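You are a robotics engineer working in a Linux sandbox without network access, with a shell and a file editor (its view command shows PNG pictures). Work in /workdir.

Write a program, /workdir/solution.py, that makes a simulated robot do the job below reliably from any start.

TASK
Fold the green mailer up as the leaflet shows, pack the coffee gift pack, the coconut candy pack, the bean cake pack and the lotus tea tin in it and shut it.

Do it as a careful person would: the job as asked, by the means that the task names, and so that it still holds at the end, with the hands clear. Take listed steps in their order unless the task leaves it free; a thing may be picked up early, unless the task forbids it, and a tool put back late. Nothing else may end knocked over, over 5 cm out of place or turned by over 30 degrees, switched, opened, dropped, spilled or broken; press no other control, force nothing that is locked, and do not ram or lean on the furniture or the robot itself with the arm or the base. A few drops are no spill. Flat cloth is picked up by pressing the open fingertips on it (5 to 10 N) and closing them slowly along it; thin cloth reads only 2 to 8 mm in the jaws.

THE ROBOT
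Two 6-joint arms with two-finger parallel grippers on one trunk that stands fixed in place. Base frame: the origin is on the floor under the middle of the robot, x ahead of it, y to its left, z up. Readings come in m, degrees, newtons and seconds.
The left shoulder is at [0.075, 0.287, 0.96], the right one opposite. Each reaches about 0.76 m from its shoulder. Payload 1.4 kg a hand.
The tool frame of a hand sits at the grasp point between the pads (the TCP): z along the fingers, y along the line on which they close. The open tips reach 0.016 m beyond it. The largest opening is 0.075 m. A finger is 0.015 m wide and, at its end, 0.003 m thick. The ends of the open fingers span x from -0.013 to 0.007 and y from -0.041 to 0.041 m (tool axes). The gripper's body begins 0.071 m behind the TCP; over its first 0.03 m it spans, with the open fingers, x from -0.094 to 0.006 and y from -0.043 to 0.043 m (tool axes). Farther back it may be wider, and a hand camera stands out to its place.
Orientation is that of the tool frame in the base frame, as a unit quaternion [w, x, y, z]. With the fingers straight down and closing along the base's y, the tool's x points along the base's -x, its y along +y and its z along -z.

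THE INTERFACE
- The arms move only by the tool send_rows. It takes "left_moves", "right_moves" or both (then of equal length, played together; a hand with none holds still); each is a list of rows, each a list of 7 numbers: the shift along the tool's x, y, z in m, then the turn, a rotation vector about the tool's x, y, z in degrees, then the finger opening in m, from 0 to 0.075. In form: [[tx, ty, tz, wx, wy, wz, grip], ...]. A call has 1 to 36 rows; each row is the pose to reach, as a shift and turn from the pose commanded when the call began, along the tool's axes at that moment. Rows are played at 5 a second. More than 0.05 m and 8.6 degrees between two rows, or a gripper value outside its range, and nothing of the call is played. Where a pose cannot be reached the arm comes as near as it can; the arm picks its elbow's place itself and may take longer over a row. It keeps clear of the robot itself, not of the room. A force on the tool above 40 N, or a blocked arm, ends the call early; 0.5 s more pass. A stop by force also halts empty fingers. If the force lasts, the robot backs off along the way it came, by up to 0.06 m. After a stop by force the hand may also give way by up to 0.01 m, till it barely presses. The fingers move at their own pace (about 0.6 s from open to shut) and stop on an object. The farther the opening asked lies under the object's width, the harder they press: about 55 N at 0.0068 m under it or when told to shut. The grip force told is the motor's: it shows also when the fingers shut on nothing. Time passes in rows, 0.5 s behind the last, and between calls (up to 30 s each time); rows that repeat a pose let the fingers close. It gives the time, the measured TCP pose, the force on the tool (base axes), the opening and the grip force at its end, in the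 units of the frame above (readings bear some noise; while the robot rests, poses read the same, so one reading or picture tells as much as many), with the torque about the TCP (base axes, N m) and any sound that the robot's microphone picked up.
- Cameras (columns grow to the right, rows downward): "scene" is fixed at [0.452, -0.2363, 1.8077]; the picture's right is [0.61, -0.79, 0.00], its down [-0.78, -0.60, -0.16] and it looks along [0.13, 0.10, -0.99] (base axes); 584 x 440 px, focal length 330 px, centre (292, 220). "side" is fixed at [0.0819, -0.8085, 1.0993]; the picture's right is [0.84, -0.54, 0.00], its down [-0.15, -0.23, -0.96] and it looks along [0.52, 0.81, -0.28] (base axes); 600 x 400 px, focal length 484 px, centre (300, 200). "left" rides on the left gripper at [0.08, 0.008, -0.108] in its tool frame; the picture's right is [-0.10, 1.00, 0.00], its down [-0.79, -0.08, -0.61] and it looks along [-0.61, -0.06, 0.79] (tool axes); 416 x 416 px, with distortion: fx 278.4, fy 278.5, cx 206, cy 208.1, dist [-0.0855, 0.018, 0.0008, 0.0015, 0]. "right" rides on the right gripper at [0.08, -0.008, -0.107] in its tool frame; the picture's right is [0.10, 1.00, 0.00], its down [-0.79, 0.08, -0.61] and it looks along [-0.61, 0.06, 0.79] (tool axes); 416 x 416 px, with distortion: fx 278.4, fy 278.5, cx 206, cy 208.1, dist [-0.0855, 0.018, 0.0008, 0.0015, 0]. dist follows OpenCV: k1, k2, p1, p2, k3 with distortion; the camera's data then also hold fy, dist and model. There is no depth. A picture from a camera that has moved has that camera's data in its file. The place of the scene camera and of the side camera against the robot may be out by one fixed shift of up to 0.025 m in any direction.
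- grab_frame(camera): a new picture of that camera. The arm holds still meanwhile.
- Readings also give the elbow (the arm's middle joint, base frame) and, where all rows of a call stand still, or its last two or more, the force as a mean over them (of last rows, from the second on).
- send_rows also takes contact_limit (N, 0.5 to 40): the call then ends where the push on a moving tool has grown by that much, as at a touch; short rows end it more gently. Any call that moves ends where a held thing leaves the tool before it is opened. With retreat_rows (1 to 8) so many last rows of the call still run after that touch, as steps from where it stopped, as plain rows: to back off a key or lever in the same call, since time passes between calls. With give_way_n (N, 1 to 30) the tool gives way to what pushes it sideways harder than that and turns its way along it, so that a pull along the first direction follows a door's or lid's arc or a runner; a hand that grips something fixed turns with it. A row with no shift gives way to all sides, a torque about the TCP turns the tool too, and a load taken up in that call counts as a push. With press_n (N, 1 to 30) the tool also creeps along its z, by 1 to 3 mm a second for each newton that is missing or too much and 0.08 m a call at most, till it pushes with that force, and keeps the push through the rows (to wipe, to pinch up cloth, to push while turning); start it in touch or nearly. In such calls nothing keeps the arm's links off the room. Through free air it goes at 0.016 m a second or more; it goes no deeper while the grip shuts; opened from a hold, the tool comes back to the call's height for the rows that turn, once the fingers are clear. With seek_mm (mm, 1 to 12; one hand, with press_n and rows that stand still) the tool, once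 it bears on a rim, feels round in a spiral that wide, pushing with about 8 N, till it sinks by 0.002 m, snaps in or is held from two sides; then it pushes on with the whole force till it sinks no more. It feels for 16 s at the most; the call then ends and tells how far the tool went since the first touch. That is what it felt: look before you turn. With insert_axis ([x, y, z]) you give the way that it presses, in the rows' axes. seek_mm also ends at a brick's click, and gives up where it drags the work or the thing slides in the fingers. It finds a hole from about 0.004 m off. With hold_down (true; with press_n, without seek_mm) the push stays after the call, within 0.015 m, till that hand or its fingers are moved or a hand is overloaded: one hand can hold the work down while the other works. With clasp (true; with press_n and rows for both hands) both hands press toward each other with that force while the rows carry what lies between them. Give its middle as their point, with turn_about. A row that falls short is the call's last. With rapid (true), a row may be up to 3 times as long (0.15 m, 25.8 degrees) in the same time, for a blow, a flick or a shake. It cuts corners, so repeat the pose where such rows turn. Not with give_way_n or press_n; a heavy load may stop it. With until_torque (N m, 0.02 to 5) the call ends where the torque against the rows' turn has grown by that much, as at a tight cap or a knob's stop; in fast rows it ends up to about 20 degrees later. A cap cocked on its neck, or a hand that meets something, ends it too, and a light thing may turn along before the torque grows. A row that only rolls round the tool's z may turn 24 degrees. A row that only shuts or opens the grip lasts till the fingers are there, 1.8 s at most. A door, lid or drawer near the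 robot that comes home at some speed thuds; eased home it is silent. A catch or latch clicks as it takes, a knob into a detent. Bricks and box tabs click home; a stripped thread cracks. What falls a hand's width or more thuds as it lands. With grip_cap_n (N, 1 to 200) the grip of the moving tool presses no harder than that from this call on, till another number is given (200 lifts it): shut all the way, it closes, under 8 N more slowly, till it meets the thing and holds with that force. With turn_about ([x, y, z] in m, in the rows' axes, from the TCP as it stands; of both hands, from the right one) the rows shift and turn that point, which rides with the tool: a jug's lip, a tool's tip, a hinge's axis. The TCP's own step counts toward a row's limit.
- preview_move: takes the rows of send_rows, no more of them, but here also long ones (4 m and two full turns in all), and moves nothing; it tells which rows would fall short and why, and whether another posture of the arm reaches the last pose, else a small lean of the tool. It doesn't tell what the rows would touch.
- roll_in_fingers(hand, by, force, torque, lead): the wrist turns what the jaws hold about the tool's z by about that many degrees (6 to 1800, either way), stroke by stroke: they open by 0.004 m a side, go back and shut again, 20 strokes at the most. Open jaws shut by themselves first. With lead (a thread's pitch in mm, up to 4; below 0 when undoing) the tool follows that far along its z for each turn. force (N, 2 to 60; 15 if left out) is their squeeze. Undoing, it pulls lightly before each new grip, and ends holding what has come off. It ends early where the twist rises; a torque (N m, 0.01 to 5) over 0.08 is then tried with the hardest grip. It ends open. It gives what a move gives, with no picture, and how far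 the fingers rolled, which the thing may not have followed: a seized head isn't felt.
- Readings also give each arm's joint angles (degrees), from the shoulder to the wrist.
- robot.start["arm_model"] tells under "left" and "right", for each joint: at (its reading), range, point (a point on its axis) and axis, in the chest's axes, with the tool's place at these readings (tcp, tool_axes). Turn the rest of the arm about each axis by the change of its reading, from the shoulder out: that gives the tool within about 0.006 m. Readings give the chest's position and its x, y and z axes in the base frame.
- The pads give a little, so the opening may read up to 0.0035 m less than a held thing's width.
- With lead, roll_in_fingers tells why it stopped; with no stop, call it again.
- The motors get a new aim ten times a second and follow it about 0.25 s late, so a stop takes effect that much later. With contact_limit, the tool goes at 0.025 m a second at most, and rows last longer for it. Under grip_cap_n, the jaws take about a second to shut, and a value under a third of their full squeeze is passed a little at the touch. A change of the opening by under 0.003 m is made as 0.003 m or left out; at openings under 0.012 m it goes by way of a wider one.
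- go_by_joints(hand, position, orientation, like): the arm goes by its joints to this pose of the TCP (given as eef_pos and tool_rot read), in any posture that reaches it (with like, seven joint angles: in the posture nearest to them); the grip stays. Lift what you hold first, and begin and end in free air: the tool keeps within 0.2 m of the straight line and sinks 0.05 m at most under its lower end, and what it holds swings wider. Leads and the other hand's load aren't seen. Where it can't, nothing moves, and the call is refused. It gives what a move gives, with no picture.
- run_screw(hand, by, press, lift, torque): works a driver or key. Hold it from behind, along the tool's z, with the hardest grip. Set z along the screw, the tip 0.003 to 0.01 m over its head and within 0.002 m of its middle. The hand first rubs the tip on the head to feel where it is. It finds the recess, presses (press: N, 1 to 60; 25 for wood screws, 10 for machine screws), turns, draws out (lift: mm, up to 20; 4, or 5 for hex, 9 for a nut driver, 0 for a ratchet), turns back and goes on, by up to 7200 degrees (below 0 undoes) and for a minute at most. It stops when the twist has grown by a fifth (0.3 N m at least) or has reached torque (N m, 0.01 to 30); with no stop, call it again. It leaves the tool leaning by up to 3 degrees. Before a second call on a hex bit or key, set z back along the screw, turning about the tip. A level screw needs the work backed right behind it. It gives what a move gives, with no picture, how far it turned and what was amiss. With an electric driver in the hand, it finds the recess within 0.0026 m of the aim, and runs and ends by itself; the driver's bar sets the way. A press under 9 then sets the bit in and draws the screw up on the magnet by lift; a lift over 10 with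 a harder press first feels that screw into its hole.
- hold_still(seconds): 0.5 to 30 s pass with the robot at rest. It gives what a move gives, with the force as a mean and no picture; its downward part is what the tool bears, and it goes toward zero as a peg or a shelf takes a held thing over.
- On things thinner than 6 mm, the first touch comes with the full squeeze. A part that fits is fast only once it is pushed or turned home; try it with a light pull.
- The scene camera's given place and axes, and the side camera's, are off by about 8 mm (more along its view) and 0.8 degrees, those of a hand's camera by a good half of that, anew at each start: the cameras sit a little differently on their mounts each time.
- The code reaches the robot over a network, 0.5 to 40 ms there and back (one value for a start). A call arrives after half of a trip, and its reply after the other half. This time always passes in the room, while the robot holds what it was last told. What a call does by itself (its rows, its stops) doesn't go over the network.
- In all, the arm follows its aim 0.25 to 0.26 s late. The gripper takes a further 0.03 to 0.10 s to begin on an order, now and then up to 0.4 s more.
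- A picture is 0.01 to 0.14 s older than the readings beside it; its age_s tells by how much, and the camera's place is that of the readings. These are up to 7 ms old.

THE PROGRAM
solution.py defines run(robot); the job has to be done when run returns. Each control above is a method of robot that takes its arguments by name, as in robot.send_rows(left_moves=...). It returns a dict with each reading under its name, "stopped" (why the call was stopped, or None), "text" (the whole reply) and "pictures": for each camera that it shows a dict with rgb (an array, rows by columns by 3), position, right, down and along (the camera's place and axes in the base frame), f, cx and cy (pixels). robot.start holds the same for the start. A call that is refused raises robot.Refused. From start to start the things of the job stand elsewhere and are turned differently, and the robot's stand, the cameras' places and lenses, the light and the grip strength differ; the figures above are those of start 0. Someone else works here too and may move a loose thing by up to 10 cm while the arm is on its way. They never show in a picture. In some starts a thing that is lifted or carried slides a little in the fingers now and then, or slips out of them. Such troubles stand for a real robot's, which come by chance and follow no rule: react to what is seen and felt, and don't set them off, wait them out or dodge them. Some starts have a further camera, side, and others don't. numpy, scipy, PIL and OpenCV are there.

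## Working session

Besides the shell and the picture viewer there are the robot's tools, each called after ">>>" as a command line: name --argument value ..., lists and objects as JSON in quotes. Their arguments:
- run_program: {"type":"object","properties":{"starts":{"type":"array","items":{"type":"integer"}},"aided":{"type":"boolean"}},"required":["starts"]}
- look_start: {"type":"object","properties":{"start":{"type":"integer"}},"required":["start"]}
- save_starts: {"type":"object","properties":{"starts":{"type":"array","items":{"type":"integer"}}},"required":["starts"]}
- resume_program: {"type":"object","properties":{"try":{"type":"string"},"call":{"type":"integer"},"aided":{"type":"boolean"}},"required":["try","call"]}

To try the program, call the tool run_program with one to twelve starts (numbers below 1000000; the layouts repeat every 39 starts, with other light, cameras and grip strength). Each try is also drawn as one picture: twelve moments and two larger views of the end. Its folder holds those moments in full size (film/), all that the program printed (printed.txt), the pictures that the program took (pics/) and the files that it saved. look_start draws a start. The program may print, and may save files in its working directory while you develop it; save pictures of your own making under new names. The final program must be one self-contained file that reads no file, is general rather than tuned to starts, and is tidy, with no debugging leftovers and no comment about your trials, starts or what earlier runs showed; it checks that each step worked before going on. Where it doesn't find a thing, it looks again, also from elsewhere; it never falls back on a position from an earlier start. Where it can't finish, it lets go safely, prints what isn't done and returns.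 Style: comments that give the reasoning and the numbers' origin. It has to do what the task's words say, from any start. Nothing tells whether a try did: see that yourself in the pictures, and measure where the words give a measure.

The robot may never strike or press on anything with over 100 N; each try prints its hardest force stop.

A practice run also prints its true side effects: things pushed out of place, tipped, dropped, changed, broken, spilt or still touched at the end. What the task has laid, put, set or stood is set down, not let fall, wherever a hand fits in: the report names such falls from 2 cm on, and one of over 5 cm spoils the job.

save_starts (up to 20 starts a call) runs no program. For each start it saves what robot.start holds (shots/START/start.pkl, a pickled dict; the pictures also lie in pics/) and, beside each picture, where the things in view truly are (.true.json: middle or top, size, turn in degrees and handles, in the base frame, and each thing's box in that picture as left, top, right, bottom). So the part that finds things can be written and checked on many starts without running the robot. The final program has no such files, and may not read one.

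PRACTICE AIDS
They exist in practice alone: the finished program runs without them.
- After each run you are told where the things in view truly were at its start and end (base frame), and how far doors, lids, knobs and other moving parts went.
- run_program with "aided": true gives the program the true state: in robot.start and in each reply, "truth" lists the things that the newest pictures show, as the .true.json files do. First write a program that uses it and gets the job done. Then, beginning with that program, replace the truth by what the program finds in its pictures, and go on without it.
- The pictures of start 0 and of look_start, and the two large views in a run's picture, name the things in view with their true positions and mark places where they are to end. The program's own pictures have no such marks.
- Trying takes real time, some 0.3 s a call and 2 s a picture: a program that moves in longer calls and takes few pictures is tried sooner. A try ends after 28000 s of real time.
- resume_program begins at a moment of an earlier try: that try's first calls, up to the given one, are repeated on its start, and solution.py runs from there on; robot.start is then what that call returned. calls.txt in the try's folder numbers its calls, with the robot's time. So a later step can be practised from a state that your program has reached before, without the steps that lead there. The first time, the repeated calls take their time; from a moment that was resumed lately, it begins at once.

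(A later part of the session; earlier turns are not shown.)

View /workdir/v/leaf_side.png

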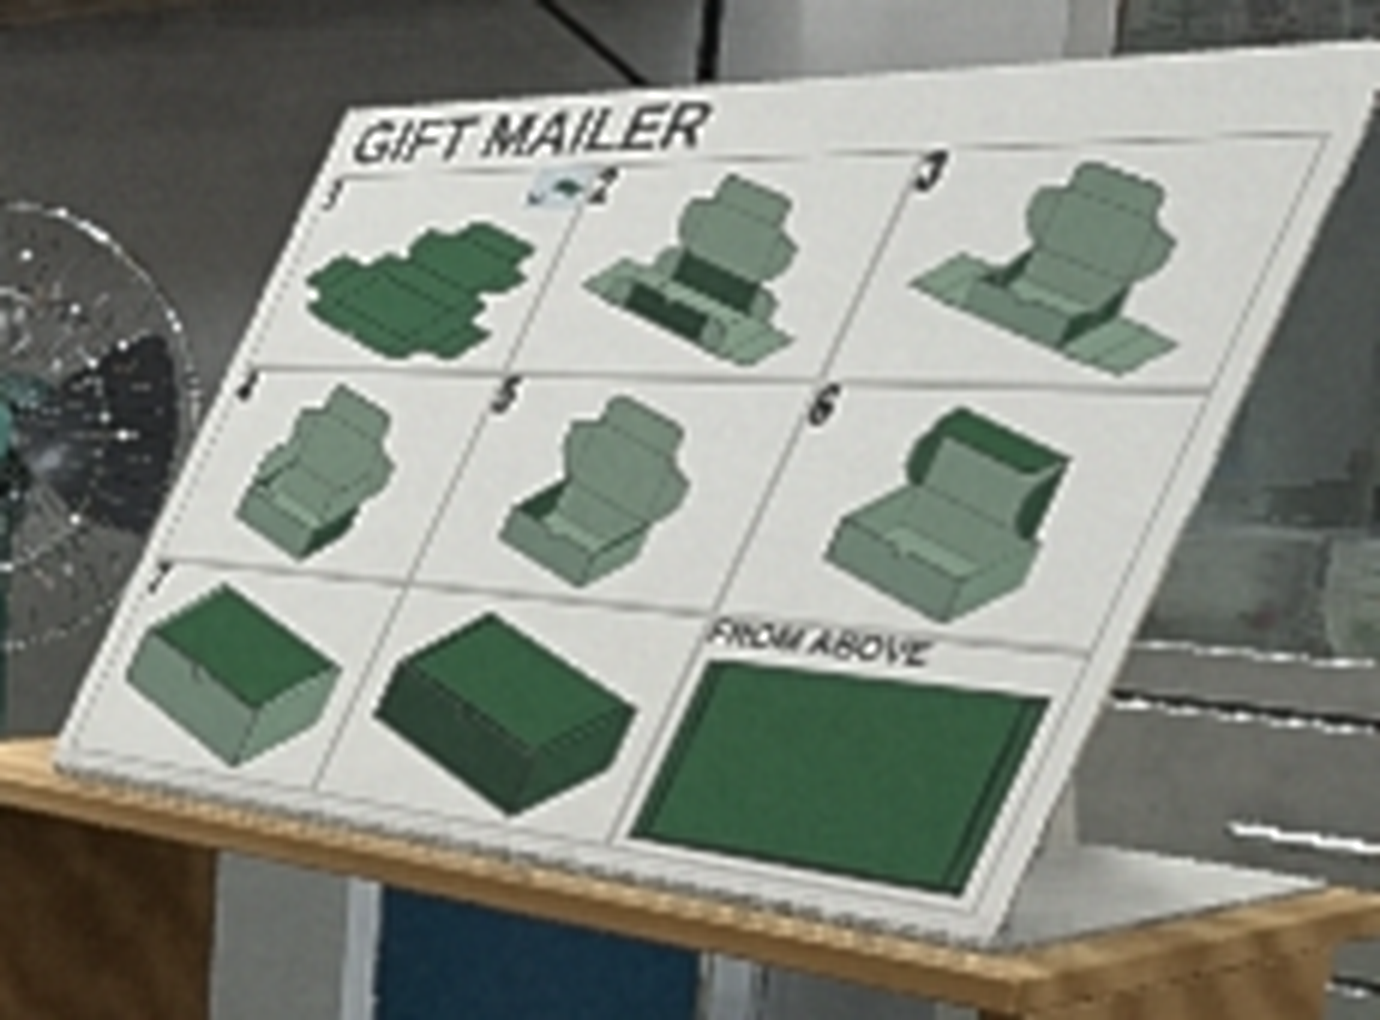

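View /workdir/v/blank_scene.png

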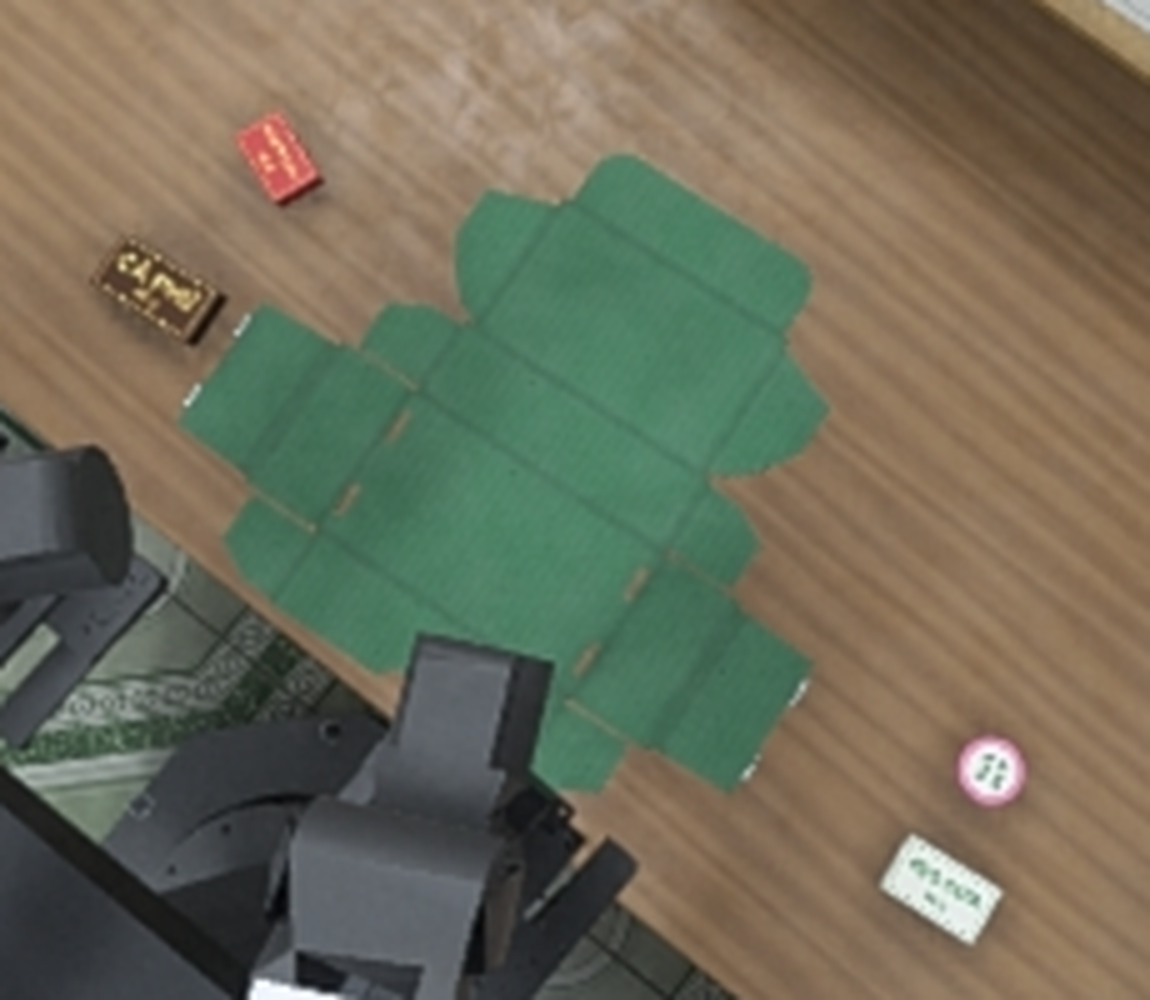

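```bash
cd /workdir; python3 -c "
from PIL import Image
import json,pickle
W=Image.new('RGB',(584*4,440*3))
for i in range(12):
    W.paste(Image.open(f'shots/{i}/pics/000_scene.png'),((i%4)*584,(i//4)*440))
W.save('v/m.png')
for i in range(39):
    th={}
    for c in ['scene','left','right','side']:
        try:
            for t in json.load(open(f'shots/{i}/pics/000_{c}.true.json'))['things']: th[t['name']]=t
        except Exception as e: pass
    d=pickle.load(open(f'shots/{i}/start.pkl','rb'))
    m=th['green mailer']
    print(i,m['centre'],m['size'],m['yaw'],len(th),list(d['pictures']), d['pictures']['scene']['position'], d['pictures']['scene']['f'],d['chest position'])
    for n in ['coffee gift pack','coconut candy pack','bean cake pack','lotus tea tin']:
        t=th.get(n)
        if t: print('    ',n[:7],t['centre'],t['size'],t['yaw'],end=';')
    print()
"
```

```text
0 [0.452, -0.025, 0.721] [0.206, 0.113, 0.003] -86.0 16 ['scene', 'right', 'left', 'side'] [ 0.452  -0.2363  1.8077] 329.9 [-0.0001, -0.0001, 0.9598]
     coffee  [0.447, 0.26, 0.731] [0.08, 0.042, 0.022] -84.0;     coconut [0.455, -0.394, 0.729] [0.066, 0.038, 0.018] -84.0;     bean ca [0.568, 0.255, 0.729] [0.056, 0.036, 0.018] -110.0;     lotus t [0.533, -0.375, 0.73] [0.042, 0.042, 0.021] 12.0;
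1 [0.431, -0.09, 0.721] [0.206, 0.113, 0.003] -93.0 16 ['scene', 'right', 'left', 'side'] [ 0.4676 -0.3085  1.8003] 390.2 [0.0, -0.0, 0.96]
     coffee  [0.371, 0.289, 0.731] [0.08, 0.042, 0.022] -93.0;     coconut [0.366, -0.375, 0.729] [0.066, 0.038, 0.018] -93.0;     bean ca [0.48, 0.282, 0.729] [0.056, 0.036, 0.018] -80.0;     lotus t [0.476, -0.377, 0.73] [0.042, 0.042, 0.021] 9.0;
2 [0.332, 0.023, 0.721] [0.206, 0.113, 0.003] -111.0 16 ['scene', 'right', 'left', 'side'] [ 0.1307 -0.2542  2.1269] 532.5 [0.0001, 0.0001, 0.9601]
     coffee  [0.334, 0.364, 0.731] [0.08, 0.042, 0.022] -62.0;     coconut [0.34, -0.325, 0.729] [0.066, 0.038, 0.018] -93.0;     bean ca [0.458, 0.366, 0.729] [0.056, 0.036, 0.018] -106.0;     lotus t [0.472, -0.328, 0.73] [0.042, 0.042, 0.021] 32.0;
3 [0.4, -0.066, 0.721] [0.206, 0.113, 0.003] -57.0 16 ['scene', 'right', 'left', 'side'] [ 0.3987 -0.2056  1.8326] 326.5 [-0.0001, -0.0001, 0.9601]
     coffee  [0.357, 0.245, 0.731] [0.08, 0.042, 0.022] -86.0;     coconut [0.361, -0.402, 0.729] [0.066, 0.038, 0.018] -97.0;     bean ca [0.475, 0.266, 0.729] [0.056, 0.036, 0.018] -64.0;     lotus t [0.506, -0.427, 0.73] [0.042, 0.042, 0.021] 2.0;
4 [0.405, 0.083, 0.721] [0.206, 0.113, 0.003] -101.0 16 ['scene', 'right', 'left', 'side'] [ 0.2599 -0.0871  1.8162] 440.6 [-0.0001, 0.0001, 0.9598]
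     coffee  [0.311, 0.37, 0.731] [0.08, 0.042, 0.022] -67.0;     coconut [0.337, -0.3, 0.729] [0.066, 0.038, 0.018] -104.0;     bean ca [0.467, 0.365, 0.729] [0.056, 0.036, 0.018] -89.0;     lotus t [0.439, -0.321, 0.73] [0.042, 0.042, 0.021] 7.0;
5 [0.439, 0.023, 0.721] [0.206, 0.113, 0.003] -64.0 16 ['scene', 'right', 'left', 'side'] [0.2729 0.1203 2.1728] 596.4 [0.0001, -0.0, 0.96]
     coffee  [0.327, 0.364, 0.731] [0.08, 0.042, 0.022] -81.0;     coconut [0.353, -0.316, 0.729] [0.066, 0.038, 0.018] -79.0;     bean ca [0.47, 0.358, 0.729] [0.056, 0.036, 0.018] -108.0;     lotus t [0.425, -0.31, 0.73] [0.042, 0.042, 0.021] 7.0;
6 [0.378, -0.056, 0.721] [0.206, 0.113, 0.003] -90.0 16 ['scene', 'right', 'left', 'side'] [ 0.2277 -0.2382  2.1514] 455.2 [0.0, 0.0001, 0.9601]
     coffee  [0.311, 0.261, 0.731] [0.08, 0.042, 0.022] -79.0;     coconut [0.326, -0.363, 0.729] [0.066, 0.038, 0.018] -97.0;     bean ca [0.433, 0.291, 0.729] [0.056, 0.036, 0.018] -81.0;     lotus t [0.473, -0.378, 0.73] [0.042, 0.042, 0.021] 17.0;
7 [0.45, -0.168, 0.721] [0.206, 0.113, 0.003] -56.0 16 ['scene', 'right', 'left', 'side'] [ 0.4726 -0.1887  1.824 ] 390.8 [0.0, -0.0, 0.9599]
     coffee  [0.393, 0.234, 0.731] [0.08, 0.042, 0.022] -69.0;     coconut [0.365, -0.387, 0.729] [0.066, 0.038, 0.018] -77.0;     bean ca [0.503, 0.254, 0.729] [0.056, 0.036, 0.018] -108.0;     lotus t [0.489, -0.414, 0.73] [0.042, 0.042, 0.021] -4.0;
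8 [0.324, -0.031, 0.721] [0.206, 0.113, 0.003] -98.0 16 ['scene', 'right', 'left', 'side'] [ 0.2342 -0.4184  1.7542] 341.0 [0.0001, -0.0002, 0.9599]
     coffee  [0.264, 0.215, 0.731] [0.08, 0.042, 0.022] -91.0;     coconut [0.26, -0.382, 0.729] [0.066, 0.038, 0.018] -73.0;     bean ca [0.401, 0.235, 0.729] [0.056, 0.036, 0.018] -96.0;     lotus t [0.398, -0.409, 0.73] [0.042, 0.042, 0.021] -1.0;
9 [0.36, 0.017, 0.721] [0.206, 0.113, 0.003] -73.0 16 ['scene', 'right', 'left', 'side'] [ 0.1297 -0.1841  2.1355] 471.0 [0.0, 0.0001, 0.9599]
     coffee  [0.335, 0.316, 0.731] [0.08, 0.042, 0.022] -89.0;     coconut [0.348, -0.378, 0.729] [0.066, 0.038, 0.018] -113.0;     bean ca [0.453, 0.277, 0.729] [0.056, 0.036, 0.018] -89.0;     lotus t [0.455, -0.338, 0.73] [0.042, 0.042, 0.021] -8.0;
10 [0.432, -0.094, 0.721] [0.206, 0.113, 0.003] -74.0 16 ['scene', 'right', 'left', 'side'] [0.7464 0.0994 1.7787] 400.6 [0.0001, -0.0001, 0.9599]
     coffee  [0.368, 0.29, 0.731] [0.08, 0.042, 0.022] -78.0;     coconut [0.358, -0.335, 0.729] [0.066, 0.038, 0.018] -73.0;     bean ca [0.481, 0.275, 0.729] [0.056, 0.036, 0.018] -93.0;     lotus t [0.503, -0.366, 0.73] [0.042, 0.042, 0.021] 0.0;
11 [0.313, -0.11, 0.721] [0.206, 0.113, 0.003] -98.0 16 ['scene', 'right', 'left', 'side'] [ 0.0644 -0.2788  2.124 ] 470.0 [0.0002, 0.0001, 0.9601]
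     coffee  [0.26, 0.202, 0.731] [0.08, 0.042, 0.022] -83.0;     coconut [0.274, -0.424, 0.729] [0.066, 0.038, 0.018] -76.0;     bean ca [0.386, 0.17, 0.729] [0.056, 0.036, 0.018] -97.0;     lotus t [0.377, -0.438, 0.73] [0.042, 0.042, 0.021] -4.0;
12 [0.43, 0.1, 0.721] [0.206, 0.113, 0.003] -78.0 16 ['scene', 'right', 'left', 'side'] [ 0.5109 -0.2468  1.7458] 408.5 [-0.0, 0.0, 0.96]
     coffee  [0.446, 0.392, 0.731] [0.08, 0.042, 0.022] -90.0;     coconut [0.454, -0.227, 0.729] [0.066, 0.038, 0.018] -120.0;     bean ca [0.555, 0.367, 0.729] [0.056, 0.036, 0.018] -82.0;     lotus t [0.534, -0.264, 0.73] [0.042, 0.042, 0.021] -8.0;
13 [0.418, 0.02, 0.721] [0.206, 0.113, 0.003] -73.0 16 ['scene', 'right', 'left', 'side'] [ 0.4571 -0.2175  1.8171] 345.4 [0.0, 0.0, 0.96]
     coffee  [0.38, 0.309, 0.731] [0.08, 0.042, 0.022] -88.0;     coconut [0.368, -0.346, 0.729] [0.066, 0.038, 0.018] -67.0;     bean ca [0.482, 0.301, 0.729] [0.056, 0.036, 0.018] -57.0;     lotus t [0.506, -0.377, 0.73] [0.042, 0.042, 0.021] -9.0;
14 [0.28, -0.048, 0.721] [0.206, 0.113, 0.003] -82.0 16 ['scene', 'right', 'left', 'side'] [ 0.0258 -0.3088  2.0824] 463.3 [0.0, 0.0001, 0.9601]
     coffee  [0.275, 0.26, 0.731] [0.08, 0.042, 0.022] -74.0;     coconut [0.288, -0.347, 0.729] [0.066, 0.038, 0.018] -82.0;     bean ca [0.39, 0.299, 0.729] [0.056, 0.036, 0.018] -100.0;     lotus t [0.387, -0.379, 0.73] [0.042, 0.042, 0.021] -24.0;
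15 [0.412, -0.059, 0.721] [0.206, 0.113, 0.003] -74.0 16 ['scene', 'right', 'left', 'side'] [ 0.2878 -0.2302  2.1766] 450.2 [0.0001, 0.0, 0.96]
     coffee  [0.361, 0.232, 0.731] [0.08, 0.042, 0.022] -72.0;     coconut [0.359, -0.424, 0.729] [0.066, 0.038, 0.018] -121.0;     bean ca [0.501, 0.232, 0.729] [0.056, 0.036, 0.018] -106.0;     lotus t [0.51, -0.43, 0.73] [0.042, 0.042, 0.021] 18.0;
16 [0.448, -0.095, 0.721] [0.206, 0.113, 0.003] -105.0 16 ['scene', 'right', 'left', 'side'] [ 0.4739 -0.1643  1.8274] 364.2 [-0.0, 0.0, 0.9599]
     coffee  [0.451, 0.262, 0.731] [0.08, 0.042, 0.022] -125.0;     coconut [0.439, -0.404, 0.729] [0.066, 0.038, 0.018] -112.0;     bean ca [0.563, 0.231, 0.729] [0.056, 0.036, 0.018] -81.0;     lotus t [0.549, -0.389, 0.73] [0.042, 0.042, 0.021] 12.0;
17 [0.363, -0.196, 0.721] [0.206, 0.113, 0.003] -57.0 16 ['scene', 'right', 'left', 'side'] [ 0.444  -0.3235  1.8   ] 382.8 [-0.0001, -0.0001, 0.9599]
     coffee  [0.345, 0.175, 0.731] [0.08, 0.042, 0.022] -81.0;     coconut [0.327, -0.423, 0.729] [0.066, 0.038, 0.018] -106.0;     bean ca [0.475, 0.179, 0.729] [0.056, 0.036, 0.018] -120.0;     lotus t [0.443, -0.467, 0.73] [0.042, 0.042, 0.021] 9.0;
18 [0.461, -0.129, 0.721] [0.206, 0.113, 0.003] -80.0 16 ['scene', 'right', 'left', 'side'] [ 0.4427 -0.2071  1.8369] 326.2 [-0.0001, 0.0001, 0.9599]
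     coffee  [0.432, 0.173, 0.731] [0.08, 0.042, 0.022] -99.0;     coconut [0.44, -0.455, 0.729] [0.066, 0.038, 0.018] -91.0;     bean ca [0.574, 0.213, 0.729] [0.056, 0.036, 0.018] -105.0;     lotus t [0.534, -0.431, 0.73] [0.042, 0.042, 0.021] 11.0;
19 [0.372, -0.105, 0.721] [0.206, 0.113, 0.003] -69.0 16 ['scene', 'right', 'left', 'side'] [ 0.2642 -0.2277  1.7922] 353.7 [0.0, 0.0, 0.9602]
     coffee  [0.343, 0.313, 0.731] [0.08, 0.042, 0.022] -73.0;     coconut [0.336, -0.35, 0.729] [0.066, 0.038, 0.018] -109.0;     bean ca [0.471, 0.273, 0.729] [0.056, 0.036, 0.018] -108.0;     lotus t [0.448, -0.377, 0.73] [0.042, 0.042, 0.021] -3.0;
20 [0.417, -0.059, 0.721] [0.206, 0.113, 0.003] -118.0 16 ['scene', 'right', 'left', 'side'] [ 0.2785 -0.3357  2.1769] 449.0 [0.0, 0.0001, 0.9601]
     coffee  [0.314, 0.207, 0.731] [0.08, 0.042, 0.022] -76.0;     coconut [0.308, -0.478, 0.729] [0.066, 0.038, 0.018] -102.0;     bean ca [0.457, 0.218, 0.729] [0.056, 0.036, 0.018] -69.0;     lotus t [0.454, -0.439, 0.73] [0.042, 0.042, 0.021] -6.0;
21 [0.419, -0.024, 0.721] [0.206, 0.113, 0.003] -108.0 16 ['scene', 'right', 'left', 'side'] [ 0.4873 -0.0748  1.845 ] 434.1 [-0.0, 0.0, 0.9599]
     coffee  [0.379, 0.317, 0.731] [0.08, 0.042, 0.022] -73.0;     coconut [0.388, -0.333, 0.729] [0.066, 0.038, 0.018] -100.0;     bean ca [0.504, 0.304, 0.729] [0.056, 0.036, 0.018] -77.0;     lotus t [0.502, -0.331, 0.73] [0.042, 0.042, 0.021] -24.0;
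22 [0.431, -0.02, 0.721] [0.206, 0.113, 0.003] -107.0 16 ['scene', 'right', 'left', 'side'] [ 0.483  -0.1268  1.8231] 323.0 [-0.0002, 0.0, 0.9598]
     coffee  [0.418, 0.337, 0.731] [0.08, 0.042, 0.022] -104.0;     coconut [0.442, -0.324, 0.729] [0.066, 0.038, 0.018] -84.0;     bean ca [0.558, 0.362, 0.729] [0.056, 0.036, 0.018] -64.0;     lotus t [0.566, -0.304, 0.73] [0.042, 0.042, 0.021] -21.0;
23 [0.294, 0.03, 0.721] [0.206, 0.113, 0.003] -93.0 16 ['scene', 'right', 'left', 'side'] [ 0.3845 -0.1528  1.8126] 462.0 [-0.0001, 0.0, 0.96]
     coffee  [0.266, 0.356, 0.731] [0.08, 0.042, 0.022] -69.0;     coconut [0.271, -0.273, 0.729] [0.066, 0.038, 0.018] -91.0;     bean ca [0.399, 0.312, 0.729] [0.056, 0.036, 0.018] -90.0;     lotus t [0.406, -0.286, 0.73] [0.042, 0.042, 0.021] -14.0;
24 [0.33, -0.082, 0.721] [0.206, 0.113, 0.003] -100.0 16 ['scene', 'right', 'left', 'side'] [ 0.0598 -0.361   2.1167] 475.6 [0.0001, 0.0001, 0.9601]
     coffee  [0.31, 0.231, 0.731] [0.08, 0.042, 0.022] -118.0;     coconut [0.33, -0.425, 0.729] [0.066, 0.038, 0.018] -96.0;     bean ca [0.441, 0.267, 0.729] [0.056, 0.036, 0.018] -97.0;     lotus t [0.458, -0.377, 0.73] [0.042, 0.042, 0.021] 15.0;
25 [0.361, -0.042, 0.721] [0.206, 0.113, 0.003] -90.0 16 ['scene', 'right', 'left', 'side'] [0.435  0.0947 1.8329] 436.1 [-0.0001, 0.0002, 0.9602]
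     coffee  [0.338, 0.303, 0.731] [0.08, 0.042, 0.022] -105.0;     coconut [0.315, -0.357, 0.729] [0.066, 0.038, 0.018] -117.0;     bean ca [0.455, 0.288, 0.729] [0.056, 0.036, 0.018] -66.0;     lotus t [0.456, -0.33, 0.73] [0.042, 0.042, 0.021] 25.0;
26 [0.344, 0.065, 0.721] [0.206, 0.113, 0.003] -129.0 16 ['scene', 'right', 'left', 'side'] [0.1025 0.3782 2.0954] 581.0 [0.0001, -0.0, 0.9601]
     coffee  [0.269, 0.299, 0.731] [0.08, 0.042, 0.022] -86.0;     coconut [0.259, -0.357, 0.729] [0.066, 0.038, 0.018] -111.0;     bean ca [0.389, 0.298, 0.729] [0.056, 0.036, 0.018] -87.0;     lotus t [0.395, -0.348, 0.73] [0.042, 0.042, 0.021] 18.0;
27 [0.349, -0.094, 0.721] [0.206, 0.113, 0.003] -55.0 16 ['scene', 'right', 'left', 'side'] [ 0.3773 -0.2323  1.8422] 317.3 [-0.0, -0.0, 0.9601]
     coffee  [0.325, 0.198, 0.731] [0.08, 0.042, 0.022] -109.0;     coconut [0.309, -0.476, 0.729] [0.066, 0.038, 0.018] -110.0;     bean ca [0.467, 0.186, 0.729] [0.056, 0.036, 0.018] -106.0;     lotus t [0.44, -0.43, 0.73] [0.042, 0.042, 0.021] 0.0;
28 [0.46, 0.061, 0.721] [0.206, 0.113, 0.003] -95.0 16 ['scene', 'right', 'left', 'side'] [0.482  0.0728 1.8449] 428.2 [0.0001, 0.0, 0.9602]
     coffee  [0.441, 0.362, 0.731] [0.08, 0.042, 0.022] -72.0;     coconut [0.434, -0.319, 0.729] [0.066, 0.038, 0.018] -67.0;     bean ca [0.567, 0.338, 0.729] [0.056, 0.036, 0.018] -92.0;     lotus t [0.55, -0.32, 0.73] [0.042, 0.042, 0.021] 23.0;
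29 [0.286, -0.133, 0.721] [0.206, 0.113, 0.003] -107.0 16 ['scene', 'right', 'left', 'side'] [ 0.2279 -0.4518  2.1202] 500.6 [-0.0001, -0.0, 0.9602]
     coffee  [0.272, 0.233, 0.731] [0.08, 0.042, 0.022] -106.0;     coconut [0.289, -0.428, 0.729] [0.066, 0.038, 0.018] -102.0;     bean ca [0.388, 0.228, 0.729] [0.056, 0.036, 0.018] -62.0;     lotus t [0.402, -0.398, 0.73] [0.042, 0.042, 0.021] 8.0;
30 [0.322, 0.068, 0.721] [0.206, 0.113, 0.003] -74.0 16 ['scene', 'right', 'left', 'side'] [ 0.292  -0.1011  1.823 ] 326.2 [-0.0, -0.0001, 0.96]
     coffee  [0.28, 0.34, 0.731] [0.08, 0.042, 0.022] -86.0;     coconut [0.301, -0.31, 0.729] [0.066, 0.038, 0.018] -105.0;     bean ca [0.401, 0.324, 0.729] [0.056, 0.036, 0.018] -66.0;     lotus t [0.387, -0.326, 0.73] [0.042, 0.042, 0.021] -6.0;
31 [0.291, -0.066, 0.721] [0.206, 0.113, 0.003] -74.0 16 ['scene', 'right', 'left', 'side'] [ 0.3846 -0.2519  1.818 ] 452.6 [-0.0003, 0.0, 0.9601]
     coffee  [0.288, 0.28, 0.731] [0.08, 0.042, 0.022] -55.0;     coconut [0.27, -0.349, 0.729] [0.066, 0.038, 0.018] -111.0;     bean ca [0.405, 0.275, 0.729] [0.056, 0.036, 0.018] -104.0;     lotus t [0.407, -0.334, 0.73] [0.042, 0.042, 0.021] 9.0;
32 [0.443, 0.019, 0.721] [0.206, 0.113, 0.003] -66.0 16 ['scene', 'right', 'left', 'side'] [ 0.2057 -0.1044  1.758 ] 399.8 [-0.0001, -0.0, 0.96]
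     coffee  [0.41, 0.333, 0.731] [0.08, 0.042, 0.022] -94.0;     coconut [0.454, -0.328, 0.729] [0.066, 0.038, 0.018] -75.0;     bean ca [0.57, 0.311, 0.729] [0.056, 0.036, 0.018] -66.0;     lotus t [0.546, -0.31, 0.73] [0.042, 0.042, 0.021] 4.0;
33 [0.399, -0.001, 0.721] [0.206, 0.113, 0.003] -118.0 16 ['scene', 'right', 'left', 'side'] [ 0.463  -0.1934  1.7817] 395.2 [-0.0001, 0.0, 0.9601]
     coffee  [0.399, 0.416, 0.731] [0.08, 0.042, 0.022] -70.0;     coconut [0.398, -0.237, 0.729] [0.066, 0.038, 0.018] -97.0;     bean ca [0.513, 0.401, 0.729] [0.056, 0.036, 0.018] -84.0;     lotus t [0.51, -0.277, 0.73] [0.042, 0.042, 0.021] 0.0;
34 [0.356, 0.096, 0.721] [0.206, 0.113, 0.003] -112.0 16 ['scene', 'right', 'left', 'side'] [ 0.1232 -0.2037  2.1548] 453.8 [0.0001, -0.0, 0.9598]
     coffee  [0.33, 0.369, 0.731] [0.08, 0.042, 0.022] -81.0;     coconut [0.306, -0.323, 0.729] [0.066, 0.038, 0.018] -132.0;     bean ca [0.456, 0.366, 0.729] [0.056, 0.036, 0.018] -100.0;     lotus t [0.446, -0.293, 0.73] [0.042, 0.042, 0.021] -19.0;
35 [0.366, 0.021, 0.721] [0.206, 0.113, 0.003] -103.0 16 ['scene', 'right', 'left', 'side'] [ 0.2092 -0.197   1.7722] 369.3 [-0.0002, -0.0001, 0.96]
     coffee  [0.331, 0.301, 0.731] [0.08, 0.042, 0.022] -93.0;     coconut [0.343, -0.335, 0.729] [0.066, 0.038, 0.018] -86.0;     bean ca [0.447, 0.288, 0.729] [0.056, 0.036, 0.018] -93.0;     lotus t [0.463, -0.368, 0.73] [0.042, 0.042, 0.021] -4.0;
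36 [0.478, -0.119, 0.721] [0.206, 0.113, 0.003] -112.0 16 ['scene', 'right', 'left', 'side'] [ 0.4045 -0.3812  1.7904] 319.2 [-0.0001, -0.0, 0.9601]
     coffee  [0.41, 0.221, 0.731] [0.08, 0.042, 0.022] -78.0;     coconut [0.41, -0.427, 0.729] [0.066, 0.038, 0.018] -94.0;     bean ca [0.559, 0.215, 0.729] [0.056, 0.036, 0.018] -79.0;     lotus t [0.535, -0.43, 0.73] [0.042, 0.042, 0.021] -38.0;
37 [0.353, -0.019, 0.721] [0.206, 0.113, 0.003] -92.0 16 ['scene', 'right', 'left', 'side'] [ 0.3927 -0.3014  1.7903] 378.2 [0.0001, 0.0, 0.96]
     coffee  [0.332, 0.286, 0.731] [0.08, 0.042, 0.022] -69.0;     coconut [0.347, -0.377, 0.729] [0.066, 0.038, 0.018] -59.0;     bean ca [0.464, 0.262, 0.729] [0.056, 0.036, 0.018] -72.0;     lotus t [0.426, -0.322, 0.73] [0.042, 0.042, 0.021] 24.0;
38 [0.387, -0.064, 0.721] [0.206, 0.113, 0.003] -68.0 16 ['scene', 'right', 'left', 'side'] [ 0.2005 -0.2666  2.1508] 457.7 [-0.0001, -0.0001, 0.9599]
     coffee  [0.258, 0.315, 0.731] [0.08, 0.042, 0.022] -56.0;     coconut [0.266, -0.326, 0.729] [0.066, 0.038, 0.018] -83.0;     bean ca [0.393, 0.35, 0.729] [0.056, 0.036, 0.018] -66.0;     lotus t [0.4, -0.3, 0.73] [0.042, 0.042, 0.021] 0.0;
```

View /workdir/v/m.png

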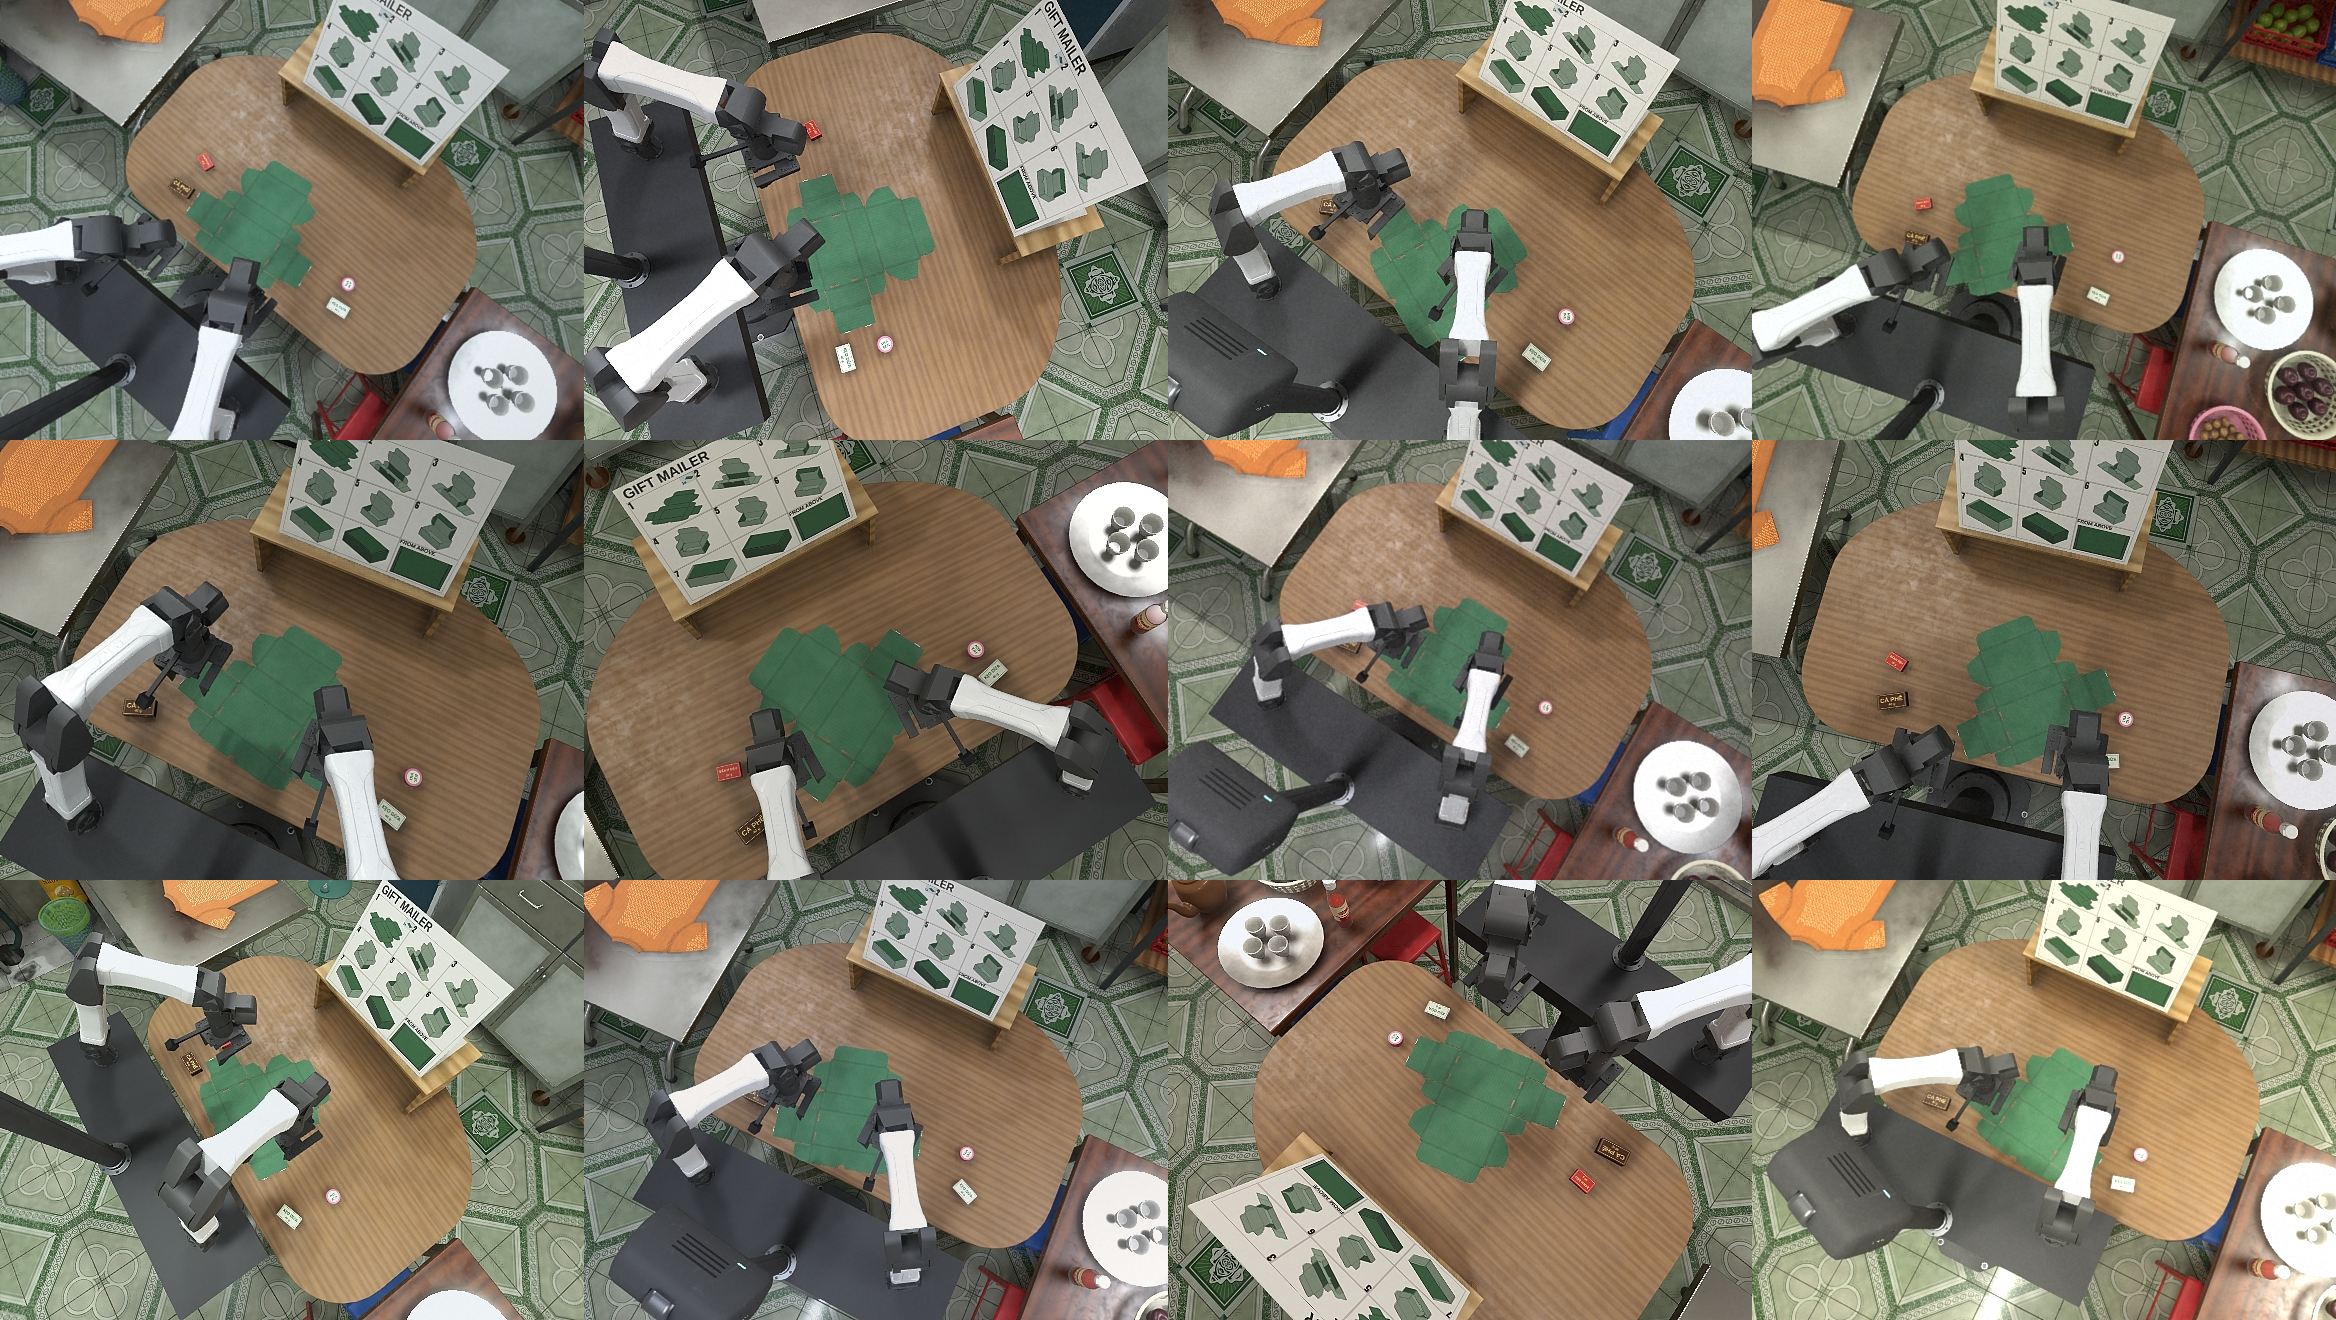

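```bash
cd /workdir; cat > solution.py <<'E'
import numpy as np
def run(robot):
    print([a for a in dir(robot) if not a.startswith('_')])
    print(robot.start.keys())
    for t in robot.start.get('truth',[]): print(t)
    r=robot.send_rows(left_moves=[[0,0,0,0,0,0,0.0]]*5, right_moves=[[0,0,0,0,0,0,0.03]]*5)
    print(r.keys()); print(r['text']); print(list(r['pictures']))
    r=robot.grab_frame(camera='side')
    print(r.keys()); print(r['text']); print(list(r['pictures']))
    r=robot.preview_move(left_moves=[[0,0,0.2,0,0,0,0.0],[0,0,0.9,0,0,0,0.0]])
    print(r)
    r=robot.hold_still(seconds=0.5)
    print(r['text'])
E
```

```text
(no output)
```

>>> run_program --starts '[0]' --aided true

```text
start 0: the program ran to its end; ended at 3 s after 4 calls; force stops 0; side effects: none; picture: runs/003_start0/film.png
truly, at the start (base frame, m): green mailer middle [0.452, -0.025, 0.721], turned -86.0 degrees; coffee gift pack middle [0.447, 0.26, 0.731], turned -84.0 degrees; green mailer inside top [0.456, -0.025, 0.723], turned -86.0 degrees; coconut candy pack middle [0.455, -0.394, 0.729], turned -84.0 degrees; bean cake pack middle [0.568, 0.255, 0.729], turned -110.0 degrees; lotus tea tin middle [0.533, -0.375, 0.73], turned 12.0 degrees; green mailer right front ear middle [0.377, -0.156, 0.721], turned to -0.0 degrees (shut 90.0, open 0.0); green mailer left front ear middle [0.358, 0.093, 0.721], turned to -0.0 degrees (shut 90.0, open 0.0); green mailer front wall middle [0.367, -0.032, 0.721], turned to 0.0 degrees (shut 90.0, open 0.0); green mailer right outer wall middle [0.462, -0.158, 0.721], turned to -0.0 degrees (shut 90.0, open 0.0); green mailer right wall top middle [0.464, -0.19, 0.721], turned to 0.0 degrees (shut 90.0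, open 0.0); green mailer right inner wall middle [0.467, -0.221, 0.721], turned to 0.0 degrees (shut 90.0, open 0.0); green mailer left outer wall middle [0.441, 0.107, 0.721], turned to -0.0 degrees (shut 90.0, open 0.0); green mailer left wall top middle [0.439, 0.139, 0.721], turned to 0.0 degrees (shut 90.0, open 0.0); green mailer left inner wall middle [0.437, 0.171, 0.721], turned to 0.0 degrees (shut 90.0, open 0.0); green mailer right back ear middle [0.545, -0.143, 0.721], turned to 0.0 degrees (shut 90.0, open 0.0)
truly, at the end (base frame, m): green mailer middle [0.452, -0.025, 0.721], turned -86.0 degrees; coffee gift pack middle [0.447, 0.26, 0.731], turned -84.0 degrees; green mailer inside top [0.456, -0.025, 0.723], turned -86.0 degrees; coconut candy pack middle [0.455, -0.394, 0.729], turned -84.0 degrees; bean cake pack middle [0.568, 0.255, 0.729], turned -110.0 degrees; lotus tea tin middle [0.533, -0.375, 0.73], turned 12.0 degrees; green mailer right front ear middle [0.377, -0.156, 0.721], turned to -0.0 degrees (shut 90.0, open 0.0); green mailer left front ear middle [0.358, 0.093, 0.721], turned to -0.0 degrees (shut 90.0, open 0.0); green mailer front wall middle [0.367, -0.032, 0.721], turned to 0.0 degrees (shut 90.0, open 0.0); green mailer right outer wall middle [0.462, -0.158, 0.721], turned to -0.0 degrees (shut 90.0, open 0.0); green mailer right wall top middle [0.464, -0.19, 0.721], turned to 0.0 degrees (shut 90.0, open 0.0); green mailer right inner wall middle [0.467, -0.221, 0.721], turned to 0.0 degrees (shut 90.0, open 0.0); green mailer left outer wall middle [0.441, 0.107, 0.721], turned to -0.0 degrees (shut 90.0, open 0.0); green mailer left wall top middle [0.439, 0.139, 0.721], turned to 0.0 degrees (shut 90.0, open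 0.0); green mailer left inner wall middle [0.437, 0.171, 0.721], turned to 0.0 degrees (shut 90.0, open 0.0); green mailer right back ear middle [0.545, -0.143, 0.721], turned to 0.0 degrees (shut 90.0, open 0.0)
truly, parts that move: green mailer right front ear turns from 90 (shut) to 0 (open) degrees: -0 at the start, -0 to -0 on the way, -0 at the end; green mailer left front ear turns from 90 (shut) to 0 (open) degrees: -0 at the start, -0 to -0 on the way, -0 at the end; green mailer front wall turns from 90 (shut) to 0 (open) degrees: 0 at the start, 0 to 0 on the way, 0 at the end; green mailer right outer wall turns from 90 (shut) to 0 (open) degrees: -0 at the start, -0 to -0 on the way, -0 at the end; green mailer right wall top turns from 90 (shut) to 0 (open) degrees: 0 at the start, 0 to 0 on the way, 0 at the end; green mailer right inner wall turns from 90 (shut) to 0 (open) degrees: 0 at the start, 0 to 0 on the way, 0 at the end; green mailer left outer wall turns from 90 (shut) to 0 (open) degrees: -0 at the start, -0 to -0 on the way, -0 at the end; green mailer left wall top turns from 90 (shut) to 0 (open) degrees: 0 at the start, 0 to 0 on the way, 0 at the end
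58, 0.068, 0.721], 'now': -0.0, 'shut_open': [90.0, 0.0]}, {'name': 'green mailer front wall', 'centre': [0.367, -0.032, 0.721], 'moves': 'turns', 'axis': [-0.08, 1.0, 0.0], 'pivot': [0.395, -0.03, 0.721], 'now': 0.0, 'shut_open': [90.0, 0.0]}, {'name': 'green mailer right outer wall', 'centre': [0.462, -0.158, 0.721], 'moves': 'turns', 'axis': [-1.0, -0.08, 0.0], 'pivot': [0.46, -0.128, 0.721], 'now': -0.0, 'shut_open': [90.0, 0.0]}, {'name': 'green mailer right wall top', 'centre': [0.464, -0.19, 0.721], 'moves': 'turns', 'axis': [-1.0, -0.08, 0.0], 'pivot': [0.464, -0.186, 0.721], 'now': 0.0, 'shut_open': [90.0, 0.0]}, {'name': 'green mailer right inner wall', 'centre': [0.467, -0.221, 0.721], 'handles': [[0.468, -0.242, 0.721]], 'moves': 'turns', 'axis': [-1.0, -0.08, 0.0], 'pivot': [0.465, -0.193, 0.721], 'now': 0.0, 'shut_open': [90.0, 0.0]}, {'name': 'green mailer left outer wall', 'centre': [0.441, 0.107, 0.721], 'moves': 'turns', 'axis': [1.0, 0.08, 0.0], 'pivot': [0.444, 0.078, 0.721], 'now': -0.0, 'shut_open': [90.0, 0.0]}, {'name': 'green mailer left wall top', 'centre': [0.439, 0.139, 0.721], 'moves': 'turns', 'axis': [1.0, 0.08, 0.0], 'pivot': [0.439, 0.135, 0.721], 'now': 0.0, 'shut_open': [90.0, 0.0]}, {'name': 'green mailer left inner wall', 'centre': [0.437, 0.171, 0.721], 'handles': [[0.435, 0.191, 0.721]], 'moves': 'turns', 'axis': [1.0, 0.08, 0.0], 'pivot': [0.439, 0.142, 0.721], 'now': 0.0, 'shut_open': [90.0, 0.0]}, {'name': 'green mailer right back ear', 'centre': [0.545, -0.143, 0.721], 'handles': [[0.543, -0.163, 0.721]], 'moves': 'turns', 'axis': [-1.0, -0.08, 0.0], 'pivot': [0.545, -0.118, 0.721], 'now': 0.0, 'shut_open': [90.0, 0.0]}], 'pictures': {}}
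clock: 3.0
left_eef_pos: [0.2595, 0.0845, 1.0072]
left_tool_rot: [0.0, 0.002, 1.0, -0.001]
left_contact_force: [-0.2, 0.6, 0.2]
left_mean force: [0.15, -0.05, -0.32]
left_moment: [-0.05, 0.02, -0.02]
left_finger_gap: 0.0
left_gripper_force: 42.5
left_joint angles: [41.5, 11.9, 0.0, 85.3, 82.8, 89.9, 41.3]
left_elbow: [0.116, 0.2508, 1.218]
right_eef_pos: [0.2905, -0.1629, 0.9909]
right_tool_rot: [-0.002, -0.001, 1.0, 0.004]
right_contact_force: [0.5, -0.8, -0.3]
right_mean force: [-0.08, 0.15, 0.07]
right_moment: [-0.01, 0.01, 0.0]
right_finger_gap: 0.03
right_gripper_force: 0.2
right_joint angles: [26.3, 7.6, 0.0, 94.0, 78.4, 89.6, 26.2]
right_elbow: [0.1089, -0.276, 1.222]
chest position: [-0.0001, -0.0001, 0.9598]
chest axes: [[1.0, 0.0, 0.0], [0.0, 1.0, 0.0], [0.0, 0.0, 1.0]]
```

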